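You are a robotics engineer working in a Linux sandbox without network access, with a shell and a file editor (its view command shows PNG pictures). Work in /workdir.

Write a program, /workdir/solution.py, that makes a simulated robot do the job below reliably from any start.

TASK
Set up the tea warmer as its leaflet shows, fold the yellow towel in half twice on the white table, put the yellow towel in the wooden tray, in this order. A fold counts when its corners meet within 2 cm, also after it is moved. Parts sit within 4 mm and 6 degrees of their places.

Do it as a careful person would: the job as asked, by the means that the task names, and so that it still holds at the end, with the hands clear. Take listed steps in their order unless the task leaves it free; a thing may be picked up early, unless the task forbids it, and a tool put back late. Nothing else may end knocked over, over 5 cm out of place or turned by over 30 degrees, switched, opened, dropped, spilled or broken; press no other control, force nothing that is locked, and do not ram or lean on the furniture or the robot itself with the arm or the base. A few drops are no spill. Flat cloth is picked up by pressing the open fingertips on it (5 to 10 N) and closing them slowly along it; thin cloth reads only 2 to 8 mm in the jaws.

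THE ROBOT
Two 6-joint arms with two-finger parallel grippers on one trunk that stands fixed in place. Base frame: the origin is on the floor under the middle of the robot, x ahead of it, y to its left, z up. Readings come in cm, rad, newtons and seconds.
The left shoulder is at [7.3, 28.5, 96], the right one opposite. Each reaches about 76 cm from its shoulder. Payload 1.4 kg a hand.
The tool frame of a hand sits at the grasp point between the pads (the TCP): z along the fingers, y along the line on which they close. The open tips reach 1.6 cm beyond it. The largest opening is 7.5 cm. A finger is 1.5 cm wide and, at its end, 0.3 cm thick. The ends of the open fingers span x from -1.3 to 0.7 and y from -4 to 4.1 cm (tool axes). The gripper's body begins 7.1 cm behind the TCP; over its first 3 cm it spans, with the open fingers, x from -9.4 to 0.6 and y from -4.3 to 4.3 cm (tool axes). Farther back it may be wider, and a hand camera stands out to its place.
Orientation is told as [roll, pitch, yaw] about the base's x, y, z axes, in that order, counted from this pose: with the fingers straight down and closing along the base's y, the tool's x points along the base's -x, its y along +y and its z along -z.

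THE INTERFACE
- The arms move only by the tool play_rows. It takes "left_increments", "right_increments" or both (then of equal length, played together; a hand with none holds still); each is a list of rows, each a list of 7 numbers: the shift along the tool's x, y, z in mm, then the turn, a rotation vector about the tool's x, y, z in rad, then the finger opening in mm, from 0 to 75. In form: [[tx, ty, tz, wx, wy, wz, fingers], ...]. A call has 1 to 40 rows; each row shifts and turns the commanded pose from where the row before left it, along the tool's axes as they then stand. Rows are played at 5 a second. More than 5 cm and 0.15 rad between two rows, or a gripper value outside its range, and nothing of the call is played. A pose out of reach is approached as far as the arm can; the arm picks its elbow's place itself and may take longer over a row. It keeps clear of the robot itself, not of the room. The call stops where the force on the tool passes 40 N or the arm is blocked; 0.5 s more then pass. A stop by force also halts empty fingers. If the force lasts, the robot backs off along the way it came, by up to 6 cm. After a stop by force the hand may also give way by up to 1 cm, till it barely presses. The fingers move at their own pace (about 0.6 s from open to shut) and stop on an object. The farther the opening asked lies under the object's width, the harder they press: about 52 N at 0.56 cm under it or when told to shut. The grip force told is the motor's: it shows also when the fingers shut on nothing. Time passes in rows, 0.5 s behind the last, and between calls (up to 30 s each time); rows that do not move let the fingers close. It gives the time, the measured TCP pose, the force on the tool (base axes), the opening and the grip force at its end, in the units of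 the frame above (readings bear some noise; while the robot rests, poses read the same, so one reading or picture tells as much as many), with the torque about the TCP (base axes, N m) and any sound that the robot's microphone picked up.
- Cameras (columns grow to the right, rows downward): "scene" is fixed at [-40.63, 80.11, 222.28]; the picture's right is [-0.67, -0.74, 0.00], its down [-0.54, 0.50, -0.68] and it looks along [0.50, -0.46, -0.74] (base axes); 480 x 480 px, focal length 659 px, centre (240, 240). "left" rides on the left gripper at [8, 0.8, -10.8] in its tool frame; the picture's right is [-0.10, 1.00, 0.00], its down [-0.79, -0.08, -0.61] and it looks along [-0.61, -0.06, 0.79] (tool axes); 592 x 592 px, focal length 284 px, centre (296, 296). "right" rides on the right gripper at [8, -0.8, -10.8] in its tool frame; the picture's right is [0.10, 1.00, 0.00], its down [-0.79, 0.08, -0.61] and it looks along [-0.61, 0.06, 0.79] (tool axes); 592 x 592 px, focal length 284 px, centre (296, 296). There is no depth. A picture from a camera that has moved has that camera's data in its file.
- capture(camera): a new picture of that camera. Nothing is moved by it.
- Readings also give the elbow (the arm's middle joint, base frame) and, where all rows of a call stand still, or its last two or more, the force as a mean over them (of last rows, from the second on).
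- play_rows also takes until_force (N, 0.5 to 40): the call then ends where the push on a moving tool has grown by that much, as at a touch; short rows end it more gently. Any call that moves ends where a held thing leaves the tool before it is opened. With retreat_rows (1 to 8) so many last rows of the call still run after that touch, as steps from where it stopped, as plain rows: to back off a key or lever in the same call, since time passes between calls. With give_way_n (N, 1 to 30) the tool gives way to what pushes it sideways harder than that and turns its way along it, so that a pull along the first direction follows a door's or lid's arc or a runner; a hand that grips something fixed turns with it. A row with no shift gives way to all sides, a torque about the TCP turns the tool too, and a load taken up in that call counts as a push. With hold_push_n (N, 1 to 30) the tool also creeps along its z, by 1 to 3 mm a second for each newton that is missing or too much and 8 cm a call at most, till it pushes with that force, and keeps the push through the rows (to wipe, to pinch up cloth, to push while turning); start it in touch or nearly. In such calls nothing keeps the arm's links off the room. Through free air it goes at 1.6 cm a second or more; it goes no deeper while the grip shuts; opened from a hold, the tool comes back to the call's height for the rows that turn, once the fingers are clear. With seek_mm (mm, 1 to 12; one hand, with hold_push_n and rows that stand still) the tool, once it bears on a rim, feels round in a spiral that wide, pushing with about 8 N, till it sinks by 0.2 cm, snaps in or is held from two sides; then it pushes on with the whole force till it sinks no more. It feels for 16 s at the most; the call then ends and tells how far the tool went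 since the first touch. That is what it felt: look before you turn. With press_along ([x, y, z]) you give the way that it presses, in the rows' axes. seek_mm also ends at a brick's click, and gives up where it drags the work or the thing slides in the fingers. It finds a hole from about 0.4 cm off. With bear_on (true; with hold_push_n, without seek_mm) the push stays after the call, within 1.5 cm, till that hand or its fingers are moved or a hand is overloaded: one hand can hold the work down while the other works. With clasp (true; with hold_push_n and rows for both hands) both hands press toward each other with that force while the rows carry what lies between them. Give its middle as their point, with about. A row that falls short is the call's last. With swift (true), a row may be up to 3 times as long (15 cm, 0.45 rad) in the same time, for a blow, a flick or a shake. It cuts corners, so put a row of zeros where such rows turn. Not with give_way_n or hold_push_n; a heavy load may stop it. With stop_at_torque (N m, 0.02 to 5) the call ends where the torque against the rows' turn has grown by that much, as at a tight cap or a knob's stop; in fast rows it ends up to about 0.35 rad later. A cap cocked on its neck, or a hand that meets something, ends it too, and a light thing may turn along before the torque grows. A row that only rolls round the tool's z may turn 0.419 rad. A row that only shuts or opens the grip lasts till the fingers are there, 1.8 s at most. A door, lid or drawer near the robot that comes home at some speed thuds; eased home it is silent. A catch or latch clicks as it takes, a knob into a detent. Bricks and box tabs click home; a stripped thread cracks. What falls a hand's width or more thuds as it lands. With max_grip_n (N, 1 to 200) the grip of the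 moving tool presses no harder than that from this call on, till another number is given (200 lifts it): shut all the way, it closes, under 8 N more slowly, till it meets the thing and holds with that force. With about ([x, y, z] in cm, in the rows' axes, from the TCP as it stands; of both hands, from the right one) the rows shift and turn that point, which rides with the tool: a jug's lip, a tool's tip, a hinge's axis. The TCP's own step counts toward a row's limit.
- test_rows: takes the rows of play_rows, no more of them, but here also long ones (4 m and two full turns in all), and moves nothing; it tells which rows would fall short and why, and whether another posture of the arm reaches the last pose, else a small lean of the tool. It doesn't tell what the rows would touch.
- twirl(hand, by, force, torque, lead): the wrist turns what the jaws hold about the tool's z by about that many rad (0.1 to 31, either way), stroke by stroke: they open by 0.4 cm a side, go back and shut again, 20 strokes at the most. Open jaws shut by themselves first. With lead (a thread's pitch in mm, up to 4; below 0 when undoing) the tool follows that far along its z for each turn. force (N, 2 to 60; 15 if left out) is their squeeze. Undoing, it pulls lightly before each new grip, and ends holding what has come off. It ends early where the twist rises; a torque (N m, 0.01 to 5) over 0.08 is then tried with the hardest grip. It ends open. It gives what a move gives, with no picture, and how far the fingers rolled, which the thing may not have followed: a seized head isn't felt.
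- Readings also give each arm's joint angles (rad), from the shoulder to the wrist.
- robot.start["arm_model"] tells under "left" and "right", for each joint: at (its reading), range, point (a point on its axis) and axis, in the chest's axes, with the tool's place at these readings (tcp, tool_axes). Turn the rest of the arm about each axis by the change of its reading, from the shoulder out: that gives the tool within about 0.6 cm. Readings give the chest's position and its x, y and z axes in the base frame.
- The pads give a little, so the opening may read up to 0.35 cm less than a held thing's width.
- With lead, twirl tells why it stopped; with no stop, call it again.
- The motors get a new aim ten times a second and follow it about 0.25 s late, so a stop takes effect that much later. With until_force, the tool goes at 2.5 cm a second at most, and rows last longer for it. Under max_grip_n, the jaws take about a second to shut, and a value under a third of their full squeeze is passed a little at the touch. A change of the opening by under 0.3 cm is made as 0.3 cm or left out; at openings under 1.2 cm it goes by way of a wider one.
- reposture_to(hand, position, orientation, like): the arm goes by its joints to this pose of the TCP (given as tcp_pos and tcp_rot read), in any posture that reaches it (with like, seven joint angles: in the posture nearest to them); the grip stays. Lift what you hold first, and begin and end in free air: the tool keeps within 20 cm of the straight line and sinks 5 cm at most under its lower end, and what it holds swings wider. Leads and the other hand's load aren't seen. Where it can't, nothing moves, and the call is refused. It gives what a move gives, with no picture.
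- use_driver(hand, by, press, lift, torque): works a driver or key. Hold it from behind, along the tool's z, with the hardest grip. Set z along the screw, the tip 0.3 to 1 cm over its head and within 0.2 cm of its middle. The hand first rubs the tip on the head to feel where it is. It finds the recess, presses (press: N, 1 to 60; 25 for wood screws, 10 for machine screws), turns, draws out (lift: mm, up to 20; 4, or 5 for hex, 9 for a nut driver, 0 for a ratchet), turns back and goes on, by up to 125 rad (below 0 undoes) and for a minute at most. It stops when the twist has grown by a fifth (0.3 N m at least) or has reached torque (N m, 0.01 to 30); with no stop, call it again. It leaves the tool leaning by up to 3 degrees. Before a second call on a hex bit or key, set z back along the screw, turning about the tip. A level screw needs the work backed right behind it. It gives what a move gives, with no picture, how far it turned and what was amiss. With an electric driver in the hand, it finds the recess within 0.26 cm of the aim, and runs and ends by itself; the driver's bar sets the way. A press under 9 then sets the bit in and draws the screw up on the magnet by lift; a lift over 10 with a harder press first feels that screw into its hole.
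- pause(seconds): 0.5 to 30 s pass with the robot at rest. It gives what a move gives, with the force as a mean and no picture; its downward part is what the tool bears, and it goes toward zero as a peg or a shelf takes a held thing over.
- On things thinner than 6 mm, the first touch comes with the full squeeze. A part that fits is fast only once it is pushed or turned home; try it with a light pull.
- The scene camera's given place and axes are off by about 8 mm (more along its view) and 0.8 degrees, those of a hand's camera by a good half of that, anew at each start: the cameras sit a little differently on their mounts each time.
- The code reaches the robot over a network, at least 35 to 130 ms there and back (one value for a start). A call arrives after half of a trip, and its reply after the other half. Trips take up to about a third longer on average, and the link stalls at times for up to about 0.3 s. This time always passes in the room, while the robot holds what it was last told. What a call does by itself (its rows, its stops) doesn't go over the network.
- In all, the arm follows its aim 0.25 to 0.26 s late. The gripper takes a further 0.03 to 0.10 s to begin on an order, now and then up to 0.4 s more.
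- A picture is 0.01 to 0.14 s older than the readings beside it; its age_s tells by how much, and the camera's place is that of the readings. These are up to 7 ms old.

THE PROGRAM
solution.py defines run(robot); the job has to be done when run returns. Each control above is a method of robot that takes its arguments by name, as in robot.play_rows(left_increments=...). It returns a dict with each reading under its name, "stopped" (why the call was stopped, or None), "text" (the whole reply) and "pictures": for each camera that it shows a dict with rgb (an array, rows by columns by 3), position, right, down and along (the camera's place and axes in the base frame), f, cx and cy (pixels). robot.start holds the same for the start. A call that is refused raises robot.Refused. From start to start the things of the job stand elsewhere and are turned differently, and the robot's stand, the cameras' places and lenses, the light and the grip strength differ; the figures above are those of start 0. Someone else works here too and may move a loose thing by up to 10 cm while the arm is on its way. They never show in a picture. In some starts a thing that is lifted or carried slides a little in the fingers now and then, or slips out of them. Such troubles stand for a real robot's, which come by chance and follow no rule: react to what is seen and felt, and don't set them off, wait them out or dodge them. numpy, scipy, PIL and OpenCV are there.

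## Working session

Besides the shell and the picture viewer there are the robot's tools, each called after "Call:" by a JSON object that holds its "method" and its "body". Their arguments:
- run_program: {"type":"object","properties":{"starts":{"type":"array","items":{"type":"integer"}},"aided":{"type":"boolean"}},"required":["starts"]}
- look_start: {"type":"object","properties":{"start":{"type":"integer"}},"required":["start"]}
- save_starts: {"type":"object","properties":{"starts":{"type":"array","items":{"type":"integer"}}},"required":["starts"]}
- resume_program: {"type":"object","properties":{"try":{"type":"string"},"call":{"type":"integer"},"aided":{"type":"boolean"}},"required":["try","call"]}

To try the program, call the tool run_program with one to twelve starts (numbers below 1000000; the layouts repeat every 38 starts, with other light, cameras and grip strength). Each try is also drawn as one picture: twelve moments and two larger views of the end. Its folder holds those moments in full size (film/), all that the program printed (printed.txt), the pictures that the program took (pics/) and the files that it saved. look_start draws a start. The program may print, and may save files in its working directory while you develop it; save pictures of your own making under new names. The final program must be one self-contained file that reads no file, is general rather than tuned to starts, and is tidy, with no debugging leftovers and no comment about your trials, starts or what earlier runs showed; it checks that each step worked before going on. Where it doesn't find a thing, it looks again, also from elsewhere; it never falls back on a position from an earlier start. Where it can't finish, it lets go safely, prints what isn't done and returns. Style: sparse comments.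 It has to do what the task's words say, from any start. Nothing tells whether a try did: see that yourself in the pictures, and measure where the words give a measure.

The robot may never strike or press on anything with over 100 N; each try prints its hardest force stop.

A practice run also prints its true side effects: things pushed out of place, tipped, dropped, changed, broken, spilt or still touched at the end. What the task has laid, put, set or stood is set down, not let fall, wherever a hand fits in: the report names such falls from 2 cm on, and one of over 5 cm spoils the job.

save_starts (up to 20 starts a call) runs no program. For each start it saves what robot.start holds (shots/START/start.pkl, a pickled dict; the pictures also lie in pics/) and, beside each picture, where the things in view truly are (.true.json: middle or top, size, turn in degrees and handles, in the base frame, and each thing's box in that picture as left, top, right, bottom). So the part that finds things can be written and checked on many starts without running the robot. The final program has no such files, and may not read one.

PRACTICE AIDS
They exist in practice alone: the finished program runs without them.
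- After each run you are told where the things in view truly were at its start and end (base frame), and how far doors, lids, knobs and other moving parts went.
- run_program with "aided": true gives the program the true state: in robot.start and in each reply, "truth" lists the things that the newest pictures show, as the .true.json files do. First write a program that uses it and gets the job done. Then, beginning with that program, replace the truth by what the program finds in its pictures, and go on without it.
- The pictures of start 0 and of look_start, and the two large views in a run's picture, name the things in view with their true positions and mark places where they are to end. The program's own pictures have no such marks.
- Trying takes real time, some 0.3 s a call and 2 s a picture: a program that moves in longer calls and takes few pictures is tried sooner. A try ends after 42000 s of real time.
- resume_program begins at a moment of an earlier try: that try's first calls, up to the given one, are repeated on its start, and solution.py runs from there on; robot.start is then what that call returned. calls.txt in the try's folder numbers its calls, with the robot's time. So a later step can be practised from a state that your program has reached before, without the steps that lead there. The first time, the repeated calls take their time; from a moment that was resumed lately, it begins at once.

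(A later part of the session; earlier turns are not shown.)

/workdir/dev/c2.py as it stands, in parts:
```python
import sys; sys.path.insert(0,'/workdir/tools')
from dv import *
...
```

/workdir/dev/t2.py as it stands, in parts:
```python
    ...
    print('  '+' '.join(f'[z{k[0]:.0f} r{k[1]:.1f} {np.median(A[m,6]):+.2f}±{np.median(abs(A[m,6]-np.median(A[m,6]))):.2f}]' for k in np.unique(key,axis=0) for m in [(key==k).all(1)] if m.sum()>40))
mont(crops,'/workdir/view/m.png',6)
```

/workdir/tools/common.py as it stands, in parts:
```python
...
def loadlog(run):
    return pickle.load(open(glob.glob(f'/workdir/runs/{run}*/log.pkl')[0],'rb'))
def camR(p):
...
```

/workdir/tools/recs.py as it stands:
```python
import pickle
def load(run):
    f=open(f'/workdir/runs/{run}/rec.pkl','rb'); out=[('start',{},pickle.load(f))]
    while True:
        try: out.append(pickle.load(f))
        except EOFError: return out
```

Call:
{"method": "run_program", "body": {"starts": [1,5,17,19,20,28], "aided": true}}

```text
start 1: the program ran to its end; ended at 48 s after 30 calls; force stops 0; side effects: honey towel is still touched; picture: runs/018_start1/film.png
truly, at the start (base frame, cm): green tea warmer middle [49.0, -24.5, 76.5], turned -45.0 degrees; tealight middle [37.5, -28.0, 74.8], turned -90.0 degrees; cross grate middle [33.6, -41.2, 74.6], turned -54.0 degrees; green teapot middle [48.4, -49.0, 78.4], turned -174.0 degrees; ginger piece middle [37.0, -22.2, 74.8], turned -85.0 degrees; steel infuser middle [52.2, -36.5, 77.0], turned -101.0 degrees; blooming tea ball middle [30.6, -19.1, 76.0], turned -87.0 degrees; green teapot lid middle [31.6, -55.9, 75.9], turned -101.0 degrees; yellow towel middle [46.5, 2.9, 74.1], its own corners [[30.4,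 21.2, 74.2], [31.6, -15.0, 74.3], [61.7, -14.9, 74.1], [60.5, 21.4, 74.1]], 100% lying open; white table top [51.5, -8.0, 74.0], turned -90.0 degrees; towel tray top [45.1, 33.1, 74.5], turned 3.0 degrees; little dish middle [30.6, -19.1, 74.6], turned -87.0 degrees; wooden tray middle [45.1, 33.1, 75.2], turned 3.0 degrees
truly, at the end (base frame, cm): green tea warmer middle [49.0, -24.5, 76.5], turned -45.0 degrees; tealight middle [37.5, -28.0, 74.8], turned -90.0 degrees; cross grate middle [33.6, -41.2, 74.6], turned -54.0 degrees; green teapot middle [48.4, -49.0, 78.4], turned -174.0 degrees; ginger piece middle [37.0, -22.2, 74.8], turned -85.0 degrees; steel infuser middle [52.2, -36.5, 77.0], turned -101.0 degrees; blooming tea ball middle [30.6, -19.1, 76.0], turned -87.0 degrees; green teapot lid middle [31.6, -55.9, 75.9], turned -101.0 degrees; yellow towel middle [45.9, 3.6, 74.1], its own corners [[30.4, 20.7, 74.4], [30.8, -13.9, 74.3], [60.8, -14.2, 74.1], [59.8, 22.0, 74.1]], 100% lying open; white table top [51.5, -8.0, 74.0], turned -90.0 degrees; towel tray top [45.1, 33.1, 74.5], turned 3.0 degrees; wooden tray middle [45.1, 33.1, 75.2], turned 3.0 degrees; little dish middle [30.6, -19.1, 74.6], turned -87.0 degrees; lower tree half middle [40.5, -76.1, 78.7], turned -90.0 degrees
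^^^^^^^^^^^^^^^^^^^^^^^^^^^^^^^^^^^^^^^^^^^^^^^^^^^^^^^^^^^^^^^^^^^^^^^^
  File "solution.py", line 834, in play
    raise Slipped
<run_path>.Slipped

start 5: the program ran to its end; ended at 75 s after 58 calls; force stops 0; side effects: none; picture: runs/018_start5/film.png
truly, at the start (base frame, cm): green tea warmer middle [49.0, -24.5, 76.5], turned -45.0 degrees; tealight middle [36.1, -27.8, 74.8], turned -87.0 degrees; cross grate middle [33.9, -38.7, 74.6], turned -53.0 degrees; green teapot middle [48.0, -50.8, 78.4], turned 167.0 degrees; ginger piece middle [29.0, -27.9, 74.8], turned -104.0 degrees; steel infuser middle [48.0, -35.5, 77.0], turned -90.0 degrees; blooming tea ball middle [34.0, -21.0, 76.0], turned -88.0 degrees; green teapot lid middle [31.1, -57.7, 75.9], turned 100.0 degrees; yellow towel middle [46.5, 2.9, 74.1], its own corners [[30.4, 21.2, 74.2], [31.6, -15.0, 74.3], [61.7, -14.9, 74.1], [60.5, 21.4, 74.1]], 100% lying open; white table top [51.5, -8.0, 74.0], turned -90.0 degrees; towel tray top [46.8, 33.4, 74.5], turned -2.0 degrees; little dish middle [34.0, -21.0, 74.6], turned -88.0 degrees; lower tree half middle [40.5, -76.1, 78.7], turned -90.0 degrees; gingerbread roof middle [26.5, -80.5, 75.2], turned 0.0 degrees; gingerbread fence middle [35.5, -80.5, 76.9], turned -90.0 degrees; gingerbread wall middle [45.5, -80.5, 78.4], turned -90.0 degrees
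truly, at the end (base frame, cm): green tea warmer middle [49.0, -24.5, 76.5], turned -45.0 degrees; tealight middle [36.1, -27.8, 74.8], turned -87.0 degrees; cross grate middle [33.9, -38.7, 74.6], turned -53.0 degrees; green teapot middle [48.0, -50.8, 78.4], turned 167.0 degrees; ginger piece middle [29.0, -27.9, 74.8], turned -104.0 degrees; steel infuser middle [48.0, -35.5, 77.0], turned -90.0 degrees; blooming tea ball middle [34.0, -21.0, 76.0], turned -88.0 degrees; green teapot lid middle [31.1, -57.7, 75.9], turned 100.0 degrees; yellow towel middle [50.1, 0.7, 74.3], its own corners [[31.1, 11.5, 74.2], [55.1, -14.9, 75.4], [62.5, -16.5, 74.1], [59.2, 19.7, 74.1]], 70% lying open; white table top [51.5, -8.0, 74.0], turned -90.0 degrees; towel tray top [46.8, 33.4, 74.5], turned -2.0 degrees; wooden tray middle [46.8, 33.4, 75.2], turned -2.0 degrees; teapot leaflet middle [68.9, -38.0, 85.4], turned -90.0 degrees; little dish middle [34.0, -21.0, 74.6], turned -88.0 degrees

start 17: the program ran to its end; ended at 75 s after 40 calls; force stops 0; side effects: honey towel is still touched; picture: runs/018_start17/film.png
truly, at the start (base frame, cm): green tea warmer middle [49.0, -24.5, 76.5], turned -45.0 degrees; tealight middle [36.2, -28.6, 74.8], turned -100.0 degrees; cross grate middle [31.8, -36.2, 74.6], turned -49.0 degrees; green teapot middle [48.9, -47.0, 78.4], turned 180.0 degrees; ginger piece middle [40.6, -36.6, 74.8], turned -94.0 degrees; steel infuser middle [48.0, -35.9, 77.0], turned -90.0 degrees; blooming tea ball middle [34.3, -20.2, 76.0], turned -91.0 degrees; green teapot lid middle [34.2, -53.6, 75.9], turned -82.0 degrees; yellow towel middle [46.5, 2.9, 74.1], its own corners [[30.4, 21.2, 74.2], [31.6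, -15.0, 74.3], [61.7, -14.9, 74.1], [60.5, 21.4, 74.1]], 100% lying open; white table top [51.5, -8.0, 74.0], turned -90.0 degrees; towel tray top [49.0, 33.2, 74.5], turned 2.0 degrees; little dish middle [34.3, -20.2, 74.6], turned -91.0 degrees; wooden tray middle [49.0, 33.2, 75.2], turned 2.0 degrees; teapot leaflet middle [68.9, -38.0, 85.4], turned -90.0 degrees
truly, at the end (base frame, cm): green tea warmer middle [49.0, -24.5, 76.5], turned -45.0 degrees; tealight middle [36.2, -28.6, 74.8], turned -100.0 degrees; cross grate middle [31.8, -36.2, 74.6], turned -49.0 degrees; green teapot middle [48.9, -47.0, 78.4], turned 180.0 degrees; ginger piece middle [40.6, -36.6, 74.8], turned -94.0 degrees; steel infuser middle [48.0, -35.9, 77.0], turned -90.0 degrees; blooming tea ball middle [34.3, -20.2, 76.0], turned -91.0 degrees; green teapot lid middle [34.2, -53.6, 75.9], turned -82.0 degrees; yellow towel middle [45.5, 3.3, 74.2], its own corners [[32.1, 21.1, 76.4], [30.7, -14.2, 74.2], [60.7, -14.3, 74.1], [58.4, 21.9, 74.1]], 99% lying open; white table top [51.5, -8.0, 74.0], turned -90.0 degrees; little dish middle [34.3, -20.2, 74.6], turned -91.0 degrees; wooden tray middle [49.0, 33.2, 75.2], turned 2.0 degrees; teapot leaflet middle [68.9, -38.0, 85.4], turned -90.0 degrees
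f.play({arm: r[first:first + 40] for arm, r in rows.items()}, **options)
  File "solution.py", line 834, in play
    raise Slipped
<run_path>.Slipped

start 19: the program ran to its end; ended at 70 s after 40 calls; force stops 0; side effects: honey towel is still touched; picture: runs/018_start19/film.png
truly, at the start (base frame, cm): green tea warmer middle [49.0, -24.5, 76.5], turned -45.0 degrees; tealight middle [48.2, -57.1, 74.8], turned 160.0 degrees; cross grate middle [32.6, -38.3, 74.6], turned -41.0 degrees; green teapot middle [48.9, -47.0, 78.4], turned 180.0 degrees; ginger piece middle [35.4, -28.5, 74.8], turned -111.0 degrees; steel infuser middle [48.2, -36.3, 77.0], turned -94.0 degrees; blooming tea ball middle [30.7, -19.0, 76.0], turned -80.0 degrees; green teapot lid middle [33.0, -53.8, 75.9], turned -116.0 degrees; yellow towel middle [46.5, 2.9, 74.1], its own corners [[30.4, 21.2, 74.2], [31.6, -15.0, 74.3], [61.7, -14.9, 74.1], [60.5, 21.4, 74.1]], 100% lying open; white table top [51.5, -8.0, 74.0], turned -90.0 degrees; towel tray top [45.4, 33.3, 74.5], turned 2.0 degrees; little dish middle [30.7, -19.0, 74.6], turned -80.0 degrees; teapot leaflet middle [68.9, -38.0, 85.4], turned -90.0 degrees; wooden tray middle [45.4, 33.3, 75.2], turned 2.0 degrees
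truly, at the end (base frame, cm): green tea warmer middle [49.0, -24.5, 76.5], turned -45.0 degrees; tealight middle [48.2, -57.1, 74.8], turned 160.0 degrees; cross grate middle [32.6, -38.3, 74.6], turned -41.0 degrees; green teapot middle [48.9, -47.0, 78.4], turned 180.0 degrees; ginger piece middle [35.4, -28.5, 74.8], turned -111.0 degrees; steel infuser middle [48.2, -36.3, 77.0], turned -94.0 degrees; blooming tea ball middle [30.7, -19.0, 76.0], turned -80.0 degrees; green teapot lid middle [33.0, -53.8, 75.9], turned -116.0 degrees; yellow towel middle [45.5, 3.3, 74.2], its own corners [[32.1, 21.0, 77.2], [30.2, -13.6, 74.3], [59.7, -14.9, 74.1], [59.4, 21.4, 74.1]], 98% lying open; white table top [51.5, -8.0, 74.0], turned -90.0 degrees; towel tray top [45.4, 33.3, 74.5], turned 2.0 degrees; little dish middle [30.7, -19.0, 74.6], turned -80.0 degrees; wooden tray middle [45.4, 33.3, 75.2], turned 2.0 degrees; teapot leaflet middle [68.9, -38.0, 85.4], turned -90.0 degrees
f.play({arm: r[first:first + 40] for arm, r in rows.items()}, **options)
  File "solution.py", line 834, in play
    raise Slipped
<run_path>.Slipped

start 20: the program ran to its end; ended at 78 s after 59 calls; force stops 0; side effects: none; picture: runs/018_start20/film.png
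truly, at the start (base frame, cm): green tea warmer middle [49.0, -24.5, 76.5], turned -45.0 degrees; tealight middle [35.3, -28.1, 74.8], turned -85.0 degrees; cross grate middle [33.1, -36.5, 74.6], turned -46.0 degrees; green teapot middle [48.5, -47.7, 78.4], turned 175.0 degrees; ginger piece middle [28.9, -22.1, 74.8], turned -73.0 degrees; steel infuser middle [48.0, -35.5, 77.0], turned -90.0 degrees; blooming tea ball middle [35.6, -18.7, 76.0], turned -88.0 degrees; green teapot lid middle [31.8, -56.0, 75.9], turned -143.0 degrees; yellow towel middle [46.5, 2.9, 74.1], its own corners [[30.4, 21.2, 74.2], [31.6, -15.0, 74.3], [61.7, -14.9, 74.1], [60.5, 21.4, 74.1]], 100% lying open; white table top [51.5, -8.0, 74.0], turned -90.0 degrees; towel tray top [45.2, 33.5, 74.5], turned 1.0 degrees; little dish middle [35.6, -18.7, 74.6], turned -88.0 degrees; wooden tray middle [45.2, 33.5, 75.2], turned 1.0 degrees; teapot leaflet middle [68.9, -38.0, 85.4], turned -90.0 degrees
truly, at the end (base frame, cm): green tea warmer middle [49.0, -24.5, 76.5], turned -45.0 degrees; tealight middle [35.3, -28.1, 74.8], turned -85.0 degrees; cross grate middle [33.1, -36.5, 74.6], turned -46.0 degrees; green teapot middle [48.5, -47.7, 78.4], turned 175.0 degrees; ginger piece middle [28.9, -22.1, 74.8], turned -73.0 degrees; steel infuser middle [48.0, -35.5, 77.0], turned -90.0 degrees; blooming tea ball middle [35.6, -18.7, 76.0], turned -88.0 degrees; green teapot lid middle [31.8, -56.0, 75.9], turned -143.0 degrees; yellow towel middle [52.8, -0.8, 74.4], its own corners [[34.0, 5.5, 74.2], [61.0, -14.6, 74.8], [65.3, -15.8, 74.1], [57.5, 19.7, 74.1]], 63% lying open; white table top [51.5, -8.0, 74.0], turned -90.0 degrees; towel tray top [45.7, 33.1, 74.5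], turned 3.0 degrees; wooden tray middle [45.7, 33.1, 75.2], turned 3.0 degrees; teapot leaflet middle [69.2, -38.3, 85.4], turned -91.0 degrees; little dish middle [35.6, -18.7, 74.6], turned -88.0 degrees

start 28: the program ran to its end; ended at 91 s after 58 calls; force stops 0; side effects: none; picture: runs/018_start28/film.png
truly, at the start (base frame, cm): green tea warmer middle [52.1, -23.1, 76.5], turned -2.0 degrees; tealight middle [39.2, -28.3, 74.8], turned -104.0 degrees; cross grate middle [33.0, -36.8, 74.6], turned -38.0 degrees; green teapot middle [48.8, -46.8, 78.4], turned -179.0 degrees; ginger piece middle [40.3, -22.8, 74.8], turned -74.0 degrees; steel infuser middle [48.6, -35.1, 77.0], turned -87.0 degrees; blooming tea ball middle [32.7, -19.6, 76.0], turned -103.0 degrees; green teapot lid middle [33.0, -54.1, 75.9], turned -5.0 degrees; yellow towel middle [46.5, 2.9, 74.1], its own corners [[30.4, 21.2, 74.2], [31.6, -15.0, 74.3], [61.7, -14.9, 74.1], [60.5, 21.4, 74.1]], 100% lying open; white table top [51.5, -8.0, 74.0], turned -90.0 degrees; towel tray top [46.7, 33.0, 74.5], turned 2.0 degrees; little dish middle [32.7, -19.6, 74.6], turned -103.0 degrees; wooden tray middle [46.7, 33.0, 75.2], turned 2.0 degrees
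truly, at the end (base frame, cm): green tea warmer middle [52.1, -23.1, 76.5], turned -2.0 degrees; tealight middle [39.2, -28.3, 74.8], turned -104.0 degrees; cross grate middle [33.0, -36.8, 74.6], turned -38.0 degrees; green teapot middle [48.8, -46.8, 78.4], turned -179.0 degrees; ginger piece middle [40.3, -22.8, 74.8], turned -74.0 degrees; steel infuser middle [48.6, -35.1, 77.0], turned -87.0 degrees; blooming tea ball middle [32.7, -19.6, 76.0], turned -103.0 degrees; green teapot lid middle [33.0, -54.1, 75.9], turned -5.0 degrees; yellow towel middle [54.1, 2.5, 74.3], its own corners [[63.9, 19.4, 74.1], [61.5, -14.5, 75.0], [59.1, -15.5, 74.1], [59.6, 20.7, 74.1]], 54% lying open; white table top [51.5, -8.0, 74.0], turned -90.0 degrees; wooden tray middle [46.7, 33.0, 75.2], turned 2.0 degrees; little dish middle [32.7, -19.6, 74.6], turned -103.0 degrees; teapot leaflet middle [68.9, -38.0, 85.4], turned -90.0 degrees
```

```bash
cd /workdir; for d in runs/018_*; do echo "## $d"; grep -E "variant|^offset|corner|touch|shut|TOWEL (RESULT|open|pinched)|end miss|Error" $d/dev.txt | cut -c1-170; grep ^tray $d/dev.txt | tail -1; done
```

```text
## runs/018_start1
RESULT variant 0 1.0 2.4 3.5
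offset [0.76 0.44]
   corner [-1.08 -0.02]
   touch [ 0.12 -0.07  0.09]
    s.press(arm, list(np.linspace(opening, 0, int(opening * 2.5) + 1)) + [0, 0], force); log('   shut', tip_of(arm) - np.r_[p, z], 'width', arm.width)
tray (array([45.01, 33.85, 74.01]), np.float64(3.6159081779385907)) [45.1, 33.1, 75.2] 3.0
## runs/018_start17
RESULT variant 80 0.9 1.8 3.0
offset [ 0.18 -0.71]
   corner [0.28 0.99]
   touch [ 0.05 -0.01  0.2 ]
   shut [0.82 0.   0.18] width 0.23
   corner [-1.53  1.09]
   touch [-0.03  0.01  0.17]
   shut [ 0.36 -0.1   0.19] width 0.0
TOWEL pinched [ 31.6  21.2  75.2  31.  -14.2  74.1  60.7 -14.3  74.1  58.4  21.9  74.1] top 75.6 open 0.99 pairs [26.8 29.7] all 45.9 
tray (array([50.26, 33.06, 74.  ]), np.float64(0.9695106188293184)) [49.0, 33.2, 75.2] 2.0
## runs/018_start19
RESULT variant 45 1.0 1.0 3.5
offset [ 0.56 -0.51]
   corner [0.04 0.72]
   touch [-0.01  0.03  0.21]
   shut [ 0.01 -0.    0.21] width 0.24
   corner [-0.93  1.52]
   touch [-0.08 -0.05  0.26]
   shut [-0.04  0.1   0.26] width 0.01
TOWEL pinched [ 30.5  21.2  75.1  30.7 -13.7  74.2  59.6 -14.9  74.1  59.4  21.4  74.1] top 75.1 open 0.96 pairs [28.9 28.9] all 46.4 
tray (array([46.64, 33.33, 74.  ]), np.float64(1.3374983430239147)) [45.4, 33.3, 75.2] 2.0
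## runs/018_start20
RESULT variant -45 1.2 1.2 3.5
offset [ 0.69 -0.42]
   corner [-0.12  0.26]
   touch [-0.05 -0.07  1.11]
   shut [-0.49  0.1   1.18] width 0.0
   corner [-0.01  0.47]
   touch [-0.04  0.02  0.26]
   shut [0.61 0.72 0.23] width 0.22
TOWEL pinched [ 30.   20.6  74.2  33.5 -13.3  74.1  60.9 -15.6  74.1  60.   20.6  74.1] top 75.2 open 1.0 pairs [30.  27.5] all 47.6 
   end miss [ 0.38 -0.12  0.  ]
   end miss [0.87 0.46 0.9 ]
TOWEL open [ 34.    5.5  74.2  61.1 -14.6  74.9  65.3 -15.8  74.1  57.5  19.7  74.1] top 76.8 open 0.63 pairs [27.5  4.4] all 37.9 
TOWEL RESULT [ 34.    5.5  74.2  61.  -14.6  74.8  65.3 -15.8  74.1  57.5  19.7  74.1] top 76.8 open 0.63 pairs [27.5  4.5] all 37.9 
tray (array([46.05, 33.59, 74.  ]), np.float64(0.39877971542138174)) [45.2, 33.5, 75.2] 1.0
## runs/018_start28
RESULT variant 80 2.2 2.2 3.5
offset [0.26 0.37]
   corner [-1.61  0.38]
   touch [0.   0.02 0.5 ]
   shut [0.64 0.06 0.48] width 0.18
   corner [-1.9   0.85]
   touch [-0.08 -0.01  0.16]
   shut [0.72 0.   0.17] width 0.23
TOWEL pinched [ 31.9  20.2  75.4  32.5 -13.4  74.4  59.2 -15.5  74.1  60.1  20.7  74.1] top 75.4 open 0.98 pairs [28.2 26.8] all 45.0 
   end miss [ 0.1  -0.09  0.16]
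   end miss [0.46 0.3  0.14]
TOWEL open [ 58.9  19.4  76.2  60.1 -13.8  76.5  59.  -15.5  74.1  59.5  20.6  74.1] top 76.5 open 0.51 pairs [2.5 3.1] all 36.1 
TOWEL RESULT [ 63.9  19.4  74.1  61.5 -14.5  75.   59.1 -15.5  74.1  59.6  20.7  74.1] top 75.7 open 0.54 pairs [4.5 2.8] all 36.2 
tray (array([46.47, 33.81, 74.  ]), np.float64(2.1136251329595934)) [46.7, 33.0, 75.2] 2.0
## runs/018_start5
RESULT variant 0 1.0 0.9 3.0
offset [-0.05 -0.39]
   corner [-0.03  0.48]
   touch [0.04 0.01 0.37]
   shut [ 0.05 -0.19  0.36] width 0.0
   corner [-0.57  1.08]
   touch [0.02 0.02 0.15]
   shut [0.15 0.19 0.16] width 0.0
TOWEL pinched [ 30.4  21.   74.   32.2 -13.   75.6  60.4 -15.3  74.1  60.2  21.   74.1] top 75.8 open 1.0 pairs [29.8 28.3] all 47.1 
   end miss [ 0.62  0.03 -0.08]
   end miss [ 0.29 -0.21 -0.17]
TOWEL open [ 31.1  11.5  74.2  55.1 -14.9  75.4  62.5 -16.5  74.1  59.2  19.7  74.1] top 76.1 open 0.7 pairs [29.3  7.7] all 42.1 
TOWEL RESULT [ 31.1  11.5  74.2  55.1 -14.9  75.4  62.5 -16.5  74.1  59.2  19.7  74.1] top 76.1 open 0.7 pairs [29.3  7.7] all 42.1 
tray (array([46.93, 33.63, 74.  ]), np.float64(-2.30692760326241)) [46.8, 33.4, 75.2] -2.0
```

```bash
cd /workdir && cat > tools/pm.py <<'EOF'
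"""pm.py cols w crop(x0,y0,x1,y1|full) run:call,call ... -> view/m.png (pictures by call number)"""
import sys,glob,cv2,numpy as np,pickle
sys.path.insert(0,'/workdir/tools')
from recs import load
cols,w=int(sys.argv[1]),int(sys.argv[2]); crop=None if sys.argv[3]=='full' else list(map(int,sys.argv[3].split(',')))
ims=[]
for a in sys.argv[4:]:
    run,sel=a.split(':'); run=glob.glob(f'/workdir/runs/{run}*')[0] if '_' not in run else '/workdir/runs/'+run
    L=[l.split() for l in open(run+'/dev.txt') if l.startswith('  #') and ' capture ' in l]
    files=sorted(glob.glob(run+'/pics/*.png'))[-len(L):]; by={int(l[0][1:]):f for l,f in zip(L,files)}; ks=sorted(by)
    for s in sel.split(','):
        if s[0]=='p': fs=[(s,glob.glob(f'{run}/plan_{int(s[1:]):03d}.jpg')[0])]
        elif '-' in s[1:]: lo,hi=s.rstrip('lrs').split('-'); fs=[(k,by[k]) for k in ks if int(lo)<=k<=int(hi) and (s[-1].isdigit() or by[k].split('_')[-1][0]==s[-1])]
        else: k=ks[int(s)] if s[0]=='-' else int(s); fs=[(k,by[k])]
        for k,f in fs:
            im=cv2.imread(f); h=w if not crop else w*(crop[3]-crop[1])//(crop[2]-crop[0])
            if crop and s[0]!='p' and 'scene' not in f: im=im[crop[1]:crop[3],crop[0]:crop[2]]
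            if 'scene' in f: im=im[100:480,0:380]
            sc=min(w/im.shape[1],h/im.shape[0]); im=cv2.resize(im,None,fx=sc,fy=sc,interpolation=cv2.INTER_AREA if sc<1 else cv2.INTER_CUBIC)
            o=np.zeros((h,w,3),np.uint8); o[:im.shape[0],:im.shape[1]]=im[:h,:w]
            cv2.putText(o,f'{run.split("/")[-1].replace("_start","/")} #{k}{f.split("_")[-1][0] if s[0]!="p" else ""}',(3,13),0,.45,(0,0,255),1,16); ims.append(o)
ims+=[ims[0]*0]*(-len(ims)%cols)
cv2.imwrite('/workdir/view/m.png',np.vstack([np.hstack(ims[i:i+cols]) for i in range(0,len(ims),cols)]))
EOF
grep -n "capture" runs/018_start28/dev.txt | awk '{print $2$5}' | tr -d "'}" | tr '\n' ' '; echo; grep "#" runs/018_start1/dev.txt | tail -3 | cut -c1-260; grep "#" runs/018_start17/dev.txt | tail -1 | cut -c1-260;  python tools/pm.py 6 300 146,60,446,360 018_start1:-1 018_start5:28-38 018_start17:28-38 018_start19:28-38 018_start20:28-39 018_start28:28-38
```

```text
#1left #4right #6right #8right #10right #12right #15left #17left #19left #21left #22scene #24left #28left #30left #32right #36right #38right #39scene #41left #42right #44left #45right #47left #48right #50left #51right #53left #54right #56left #57right #58scene 
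  #28 t45 l n6 [31.95 18.04 75.77] [ 0. -4. -3.] F [-1.2, 0.7, 5.5] w 3.5 0.1 {'hold_push_n': 6, 'press_along': [-0.00032644568742258546, -0.0027683273725137817, 0.9999961148908387]}   4.1s
  #29 capture {'camera': 'left'} 0.8s
  #30 t48 l n11 [31.93 17.91 75.93] [ 0. -3. -3.] F [0.2, -0.6, 0.4] w 0.92 0.1 {'hold_push_n': 6, 'press_along': [0.004490302090106173, 0.00023483836200973227, 0.9999898909679454]} stopped in row 7 (left hand): the held thing left the tool; the commanded pose
  #40 t75 r n8 [ 32.   -12.4   77.27] [ 1.  2. 76.] F [-0.9, -0.3, 0.3] w 0.0 0.1  stopped in row 4 (right hand): the held thing left the tool; the commanded pose is now the measured one  4.2s
```

View /workdir/view/m.png

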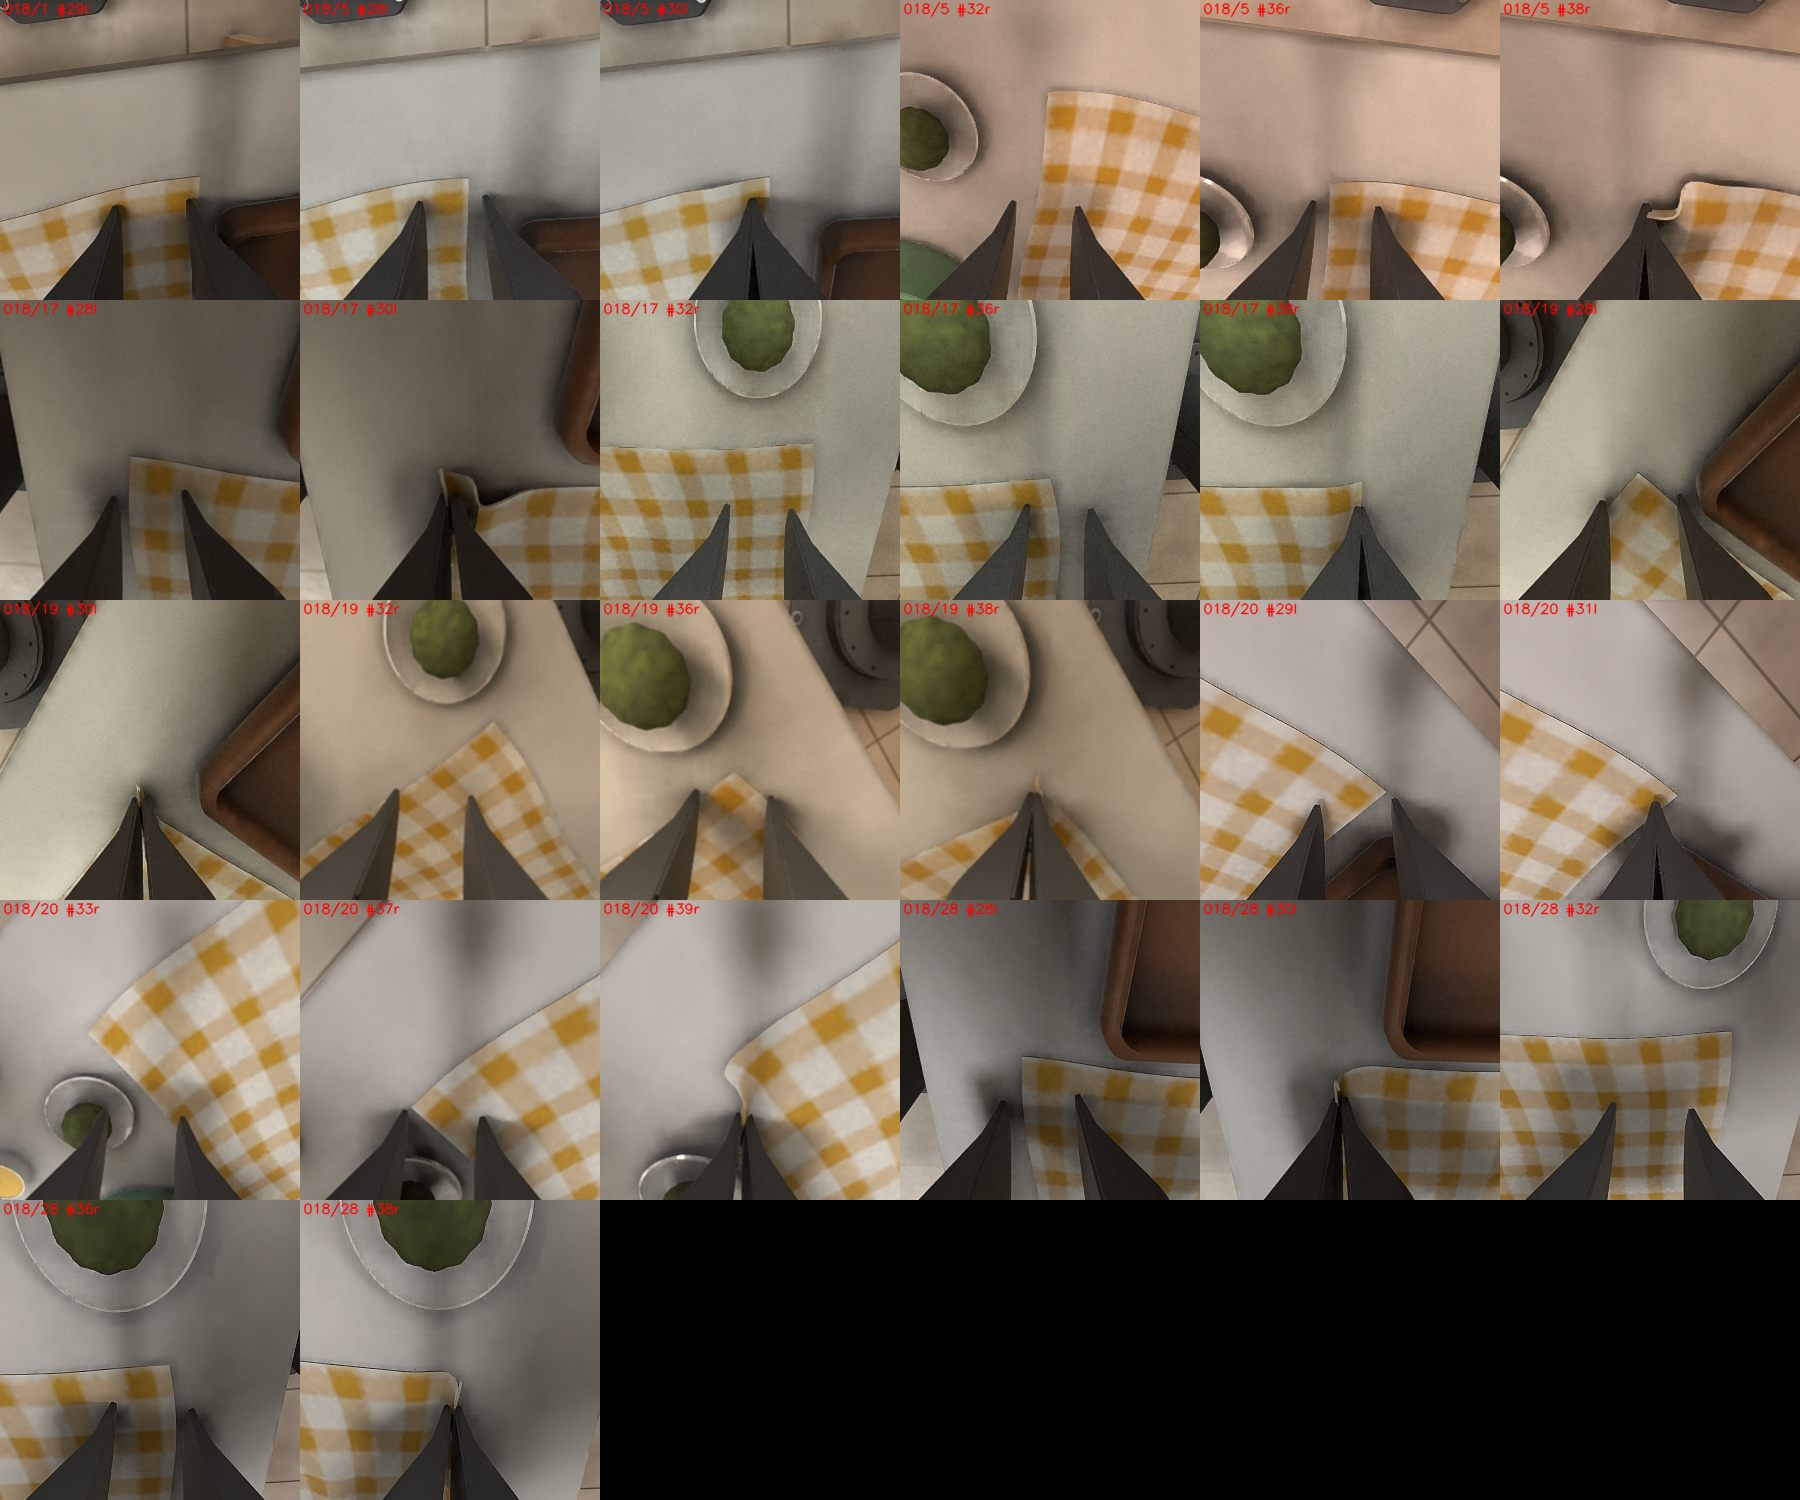

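```bash
cd /workdir && python tools/pm.py 4 450 0,0,592,400 018_start28:p24,p32,p56,p57,41-58
```

```text
(no output)
```

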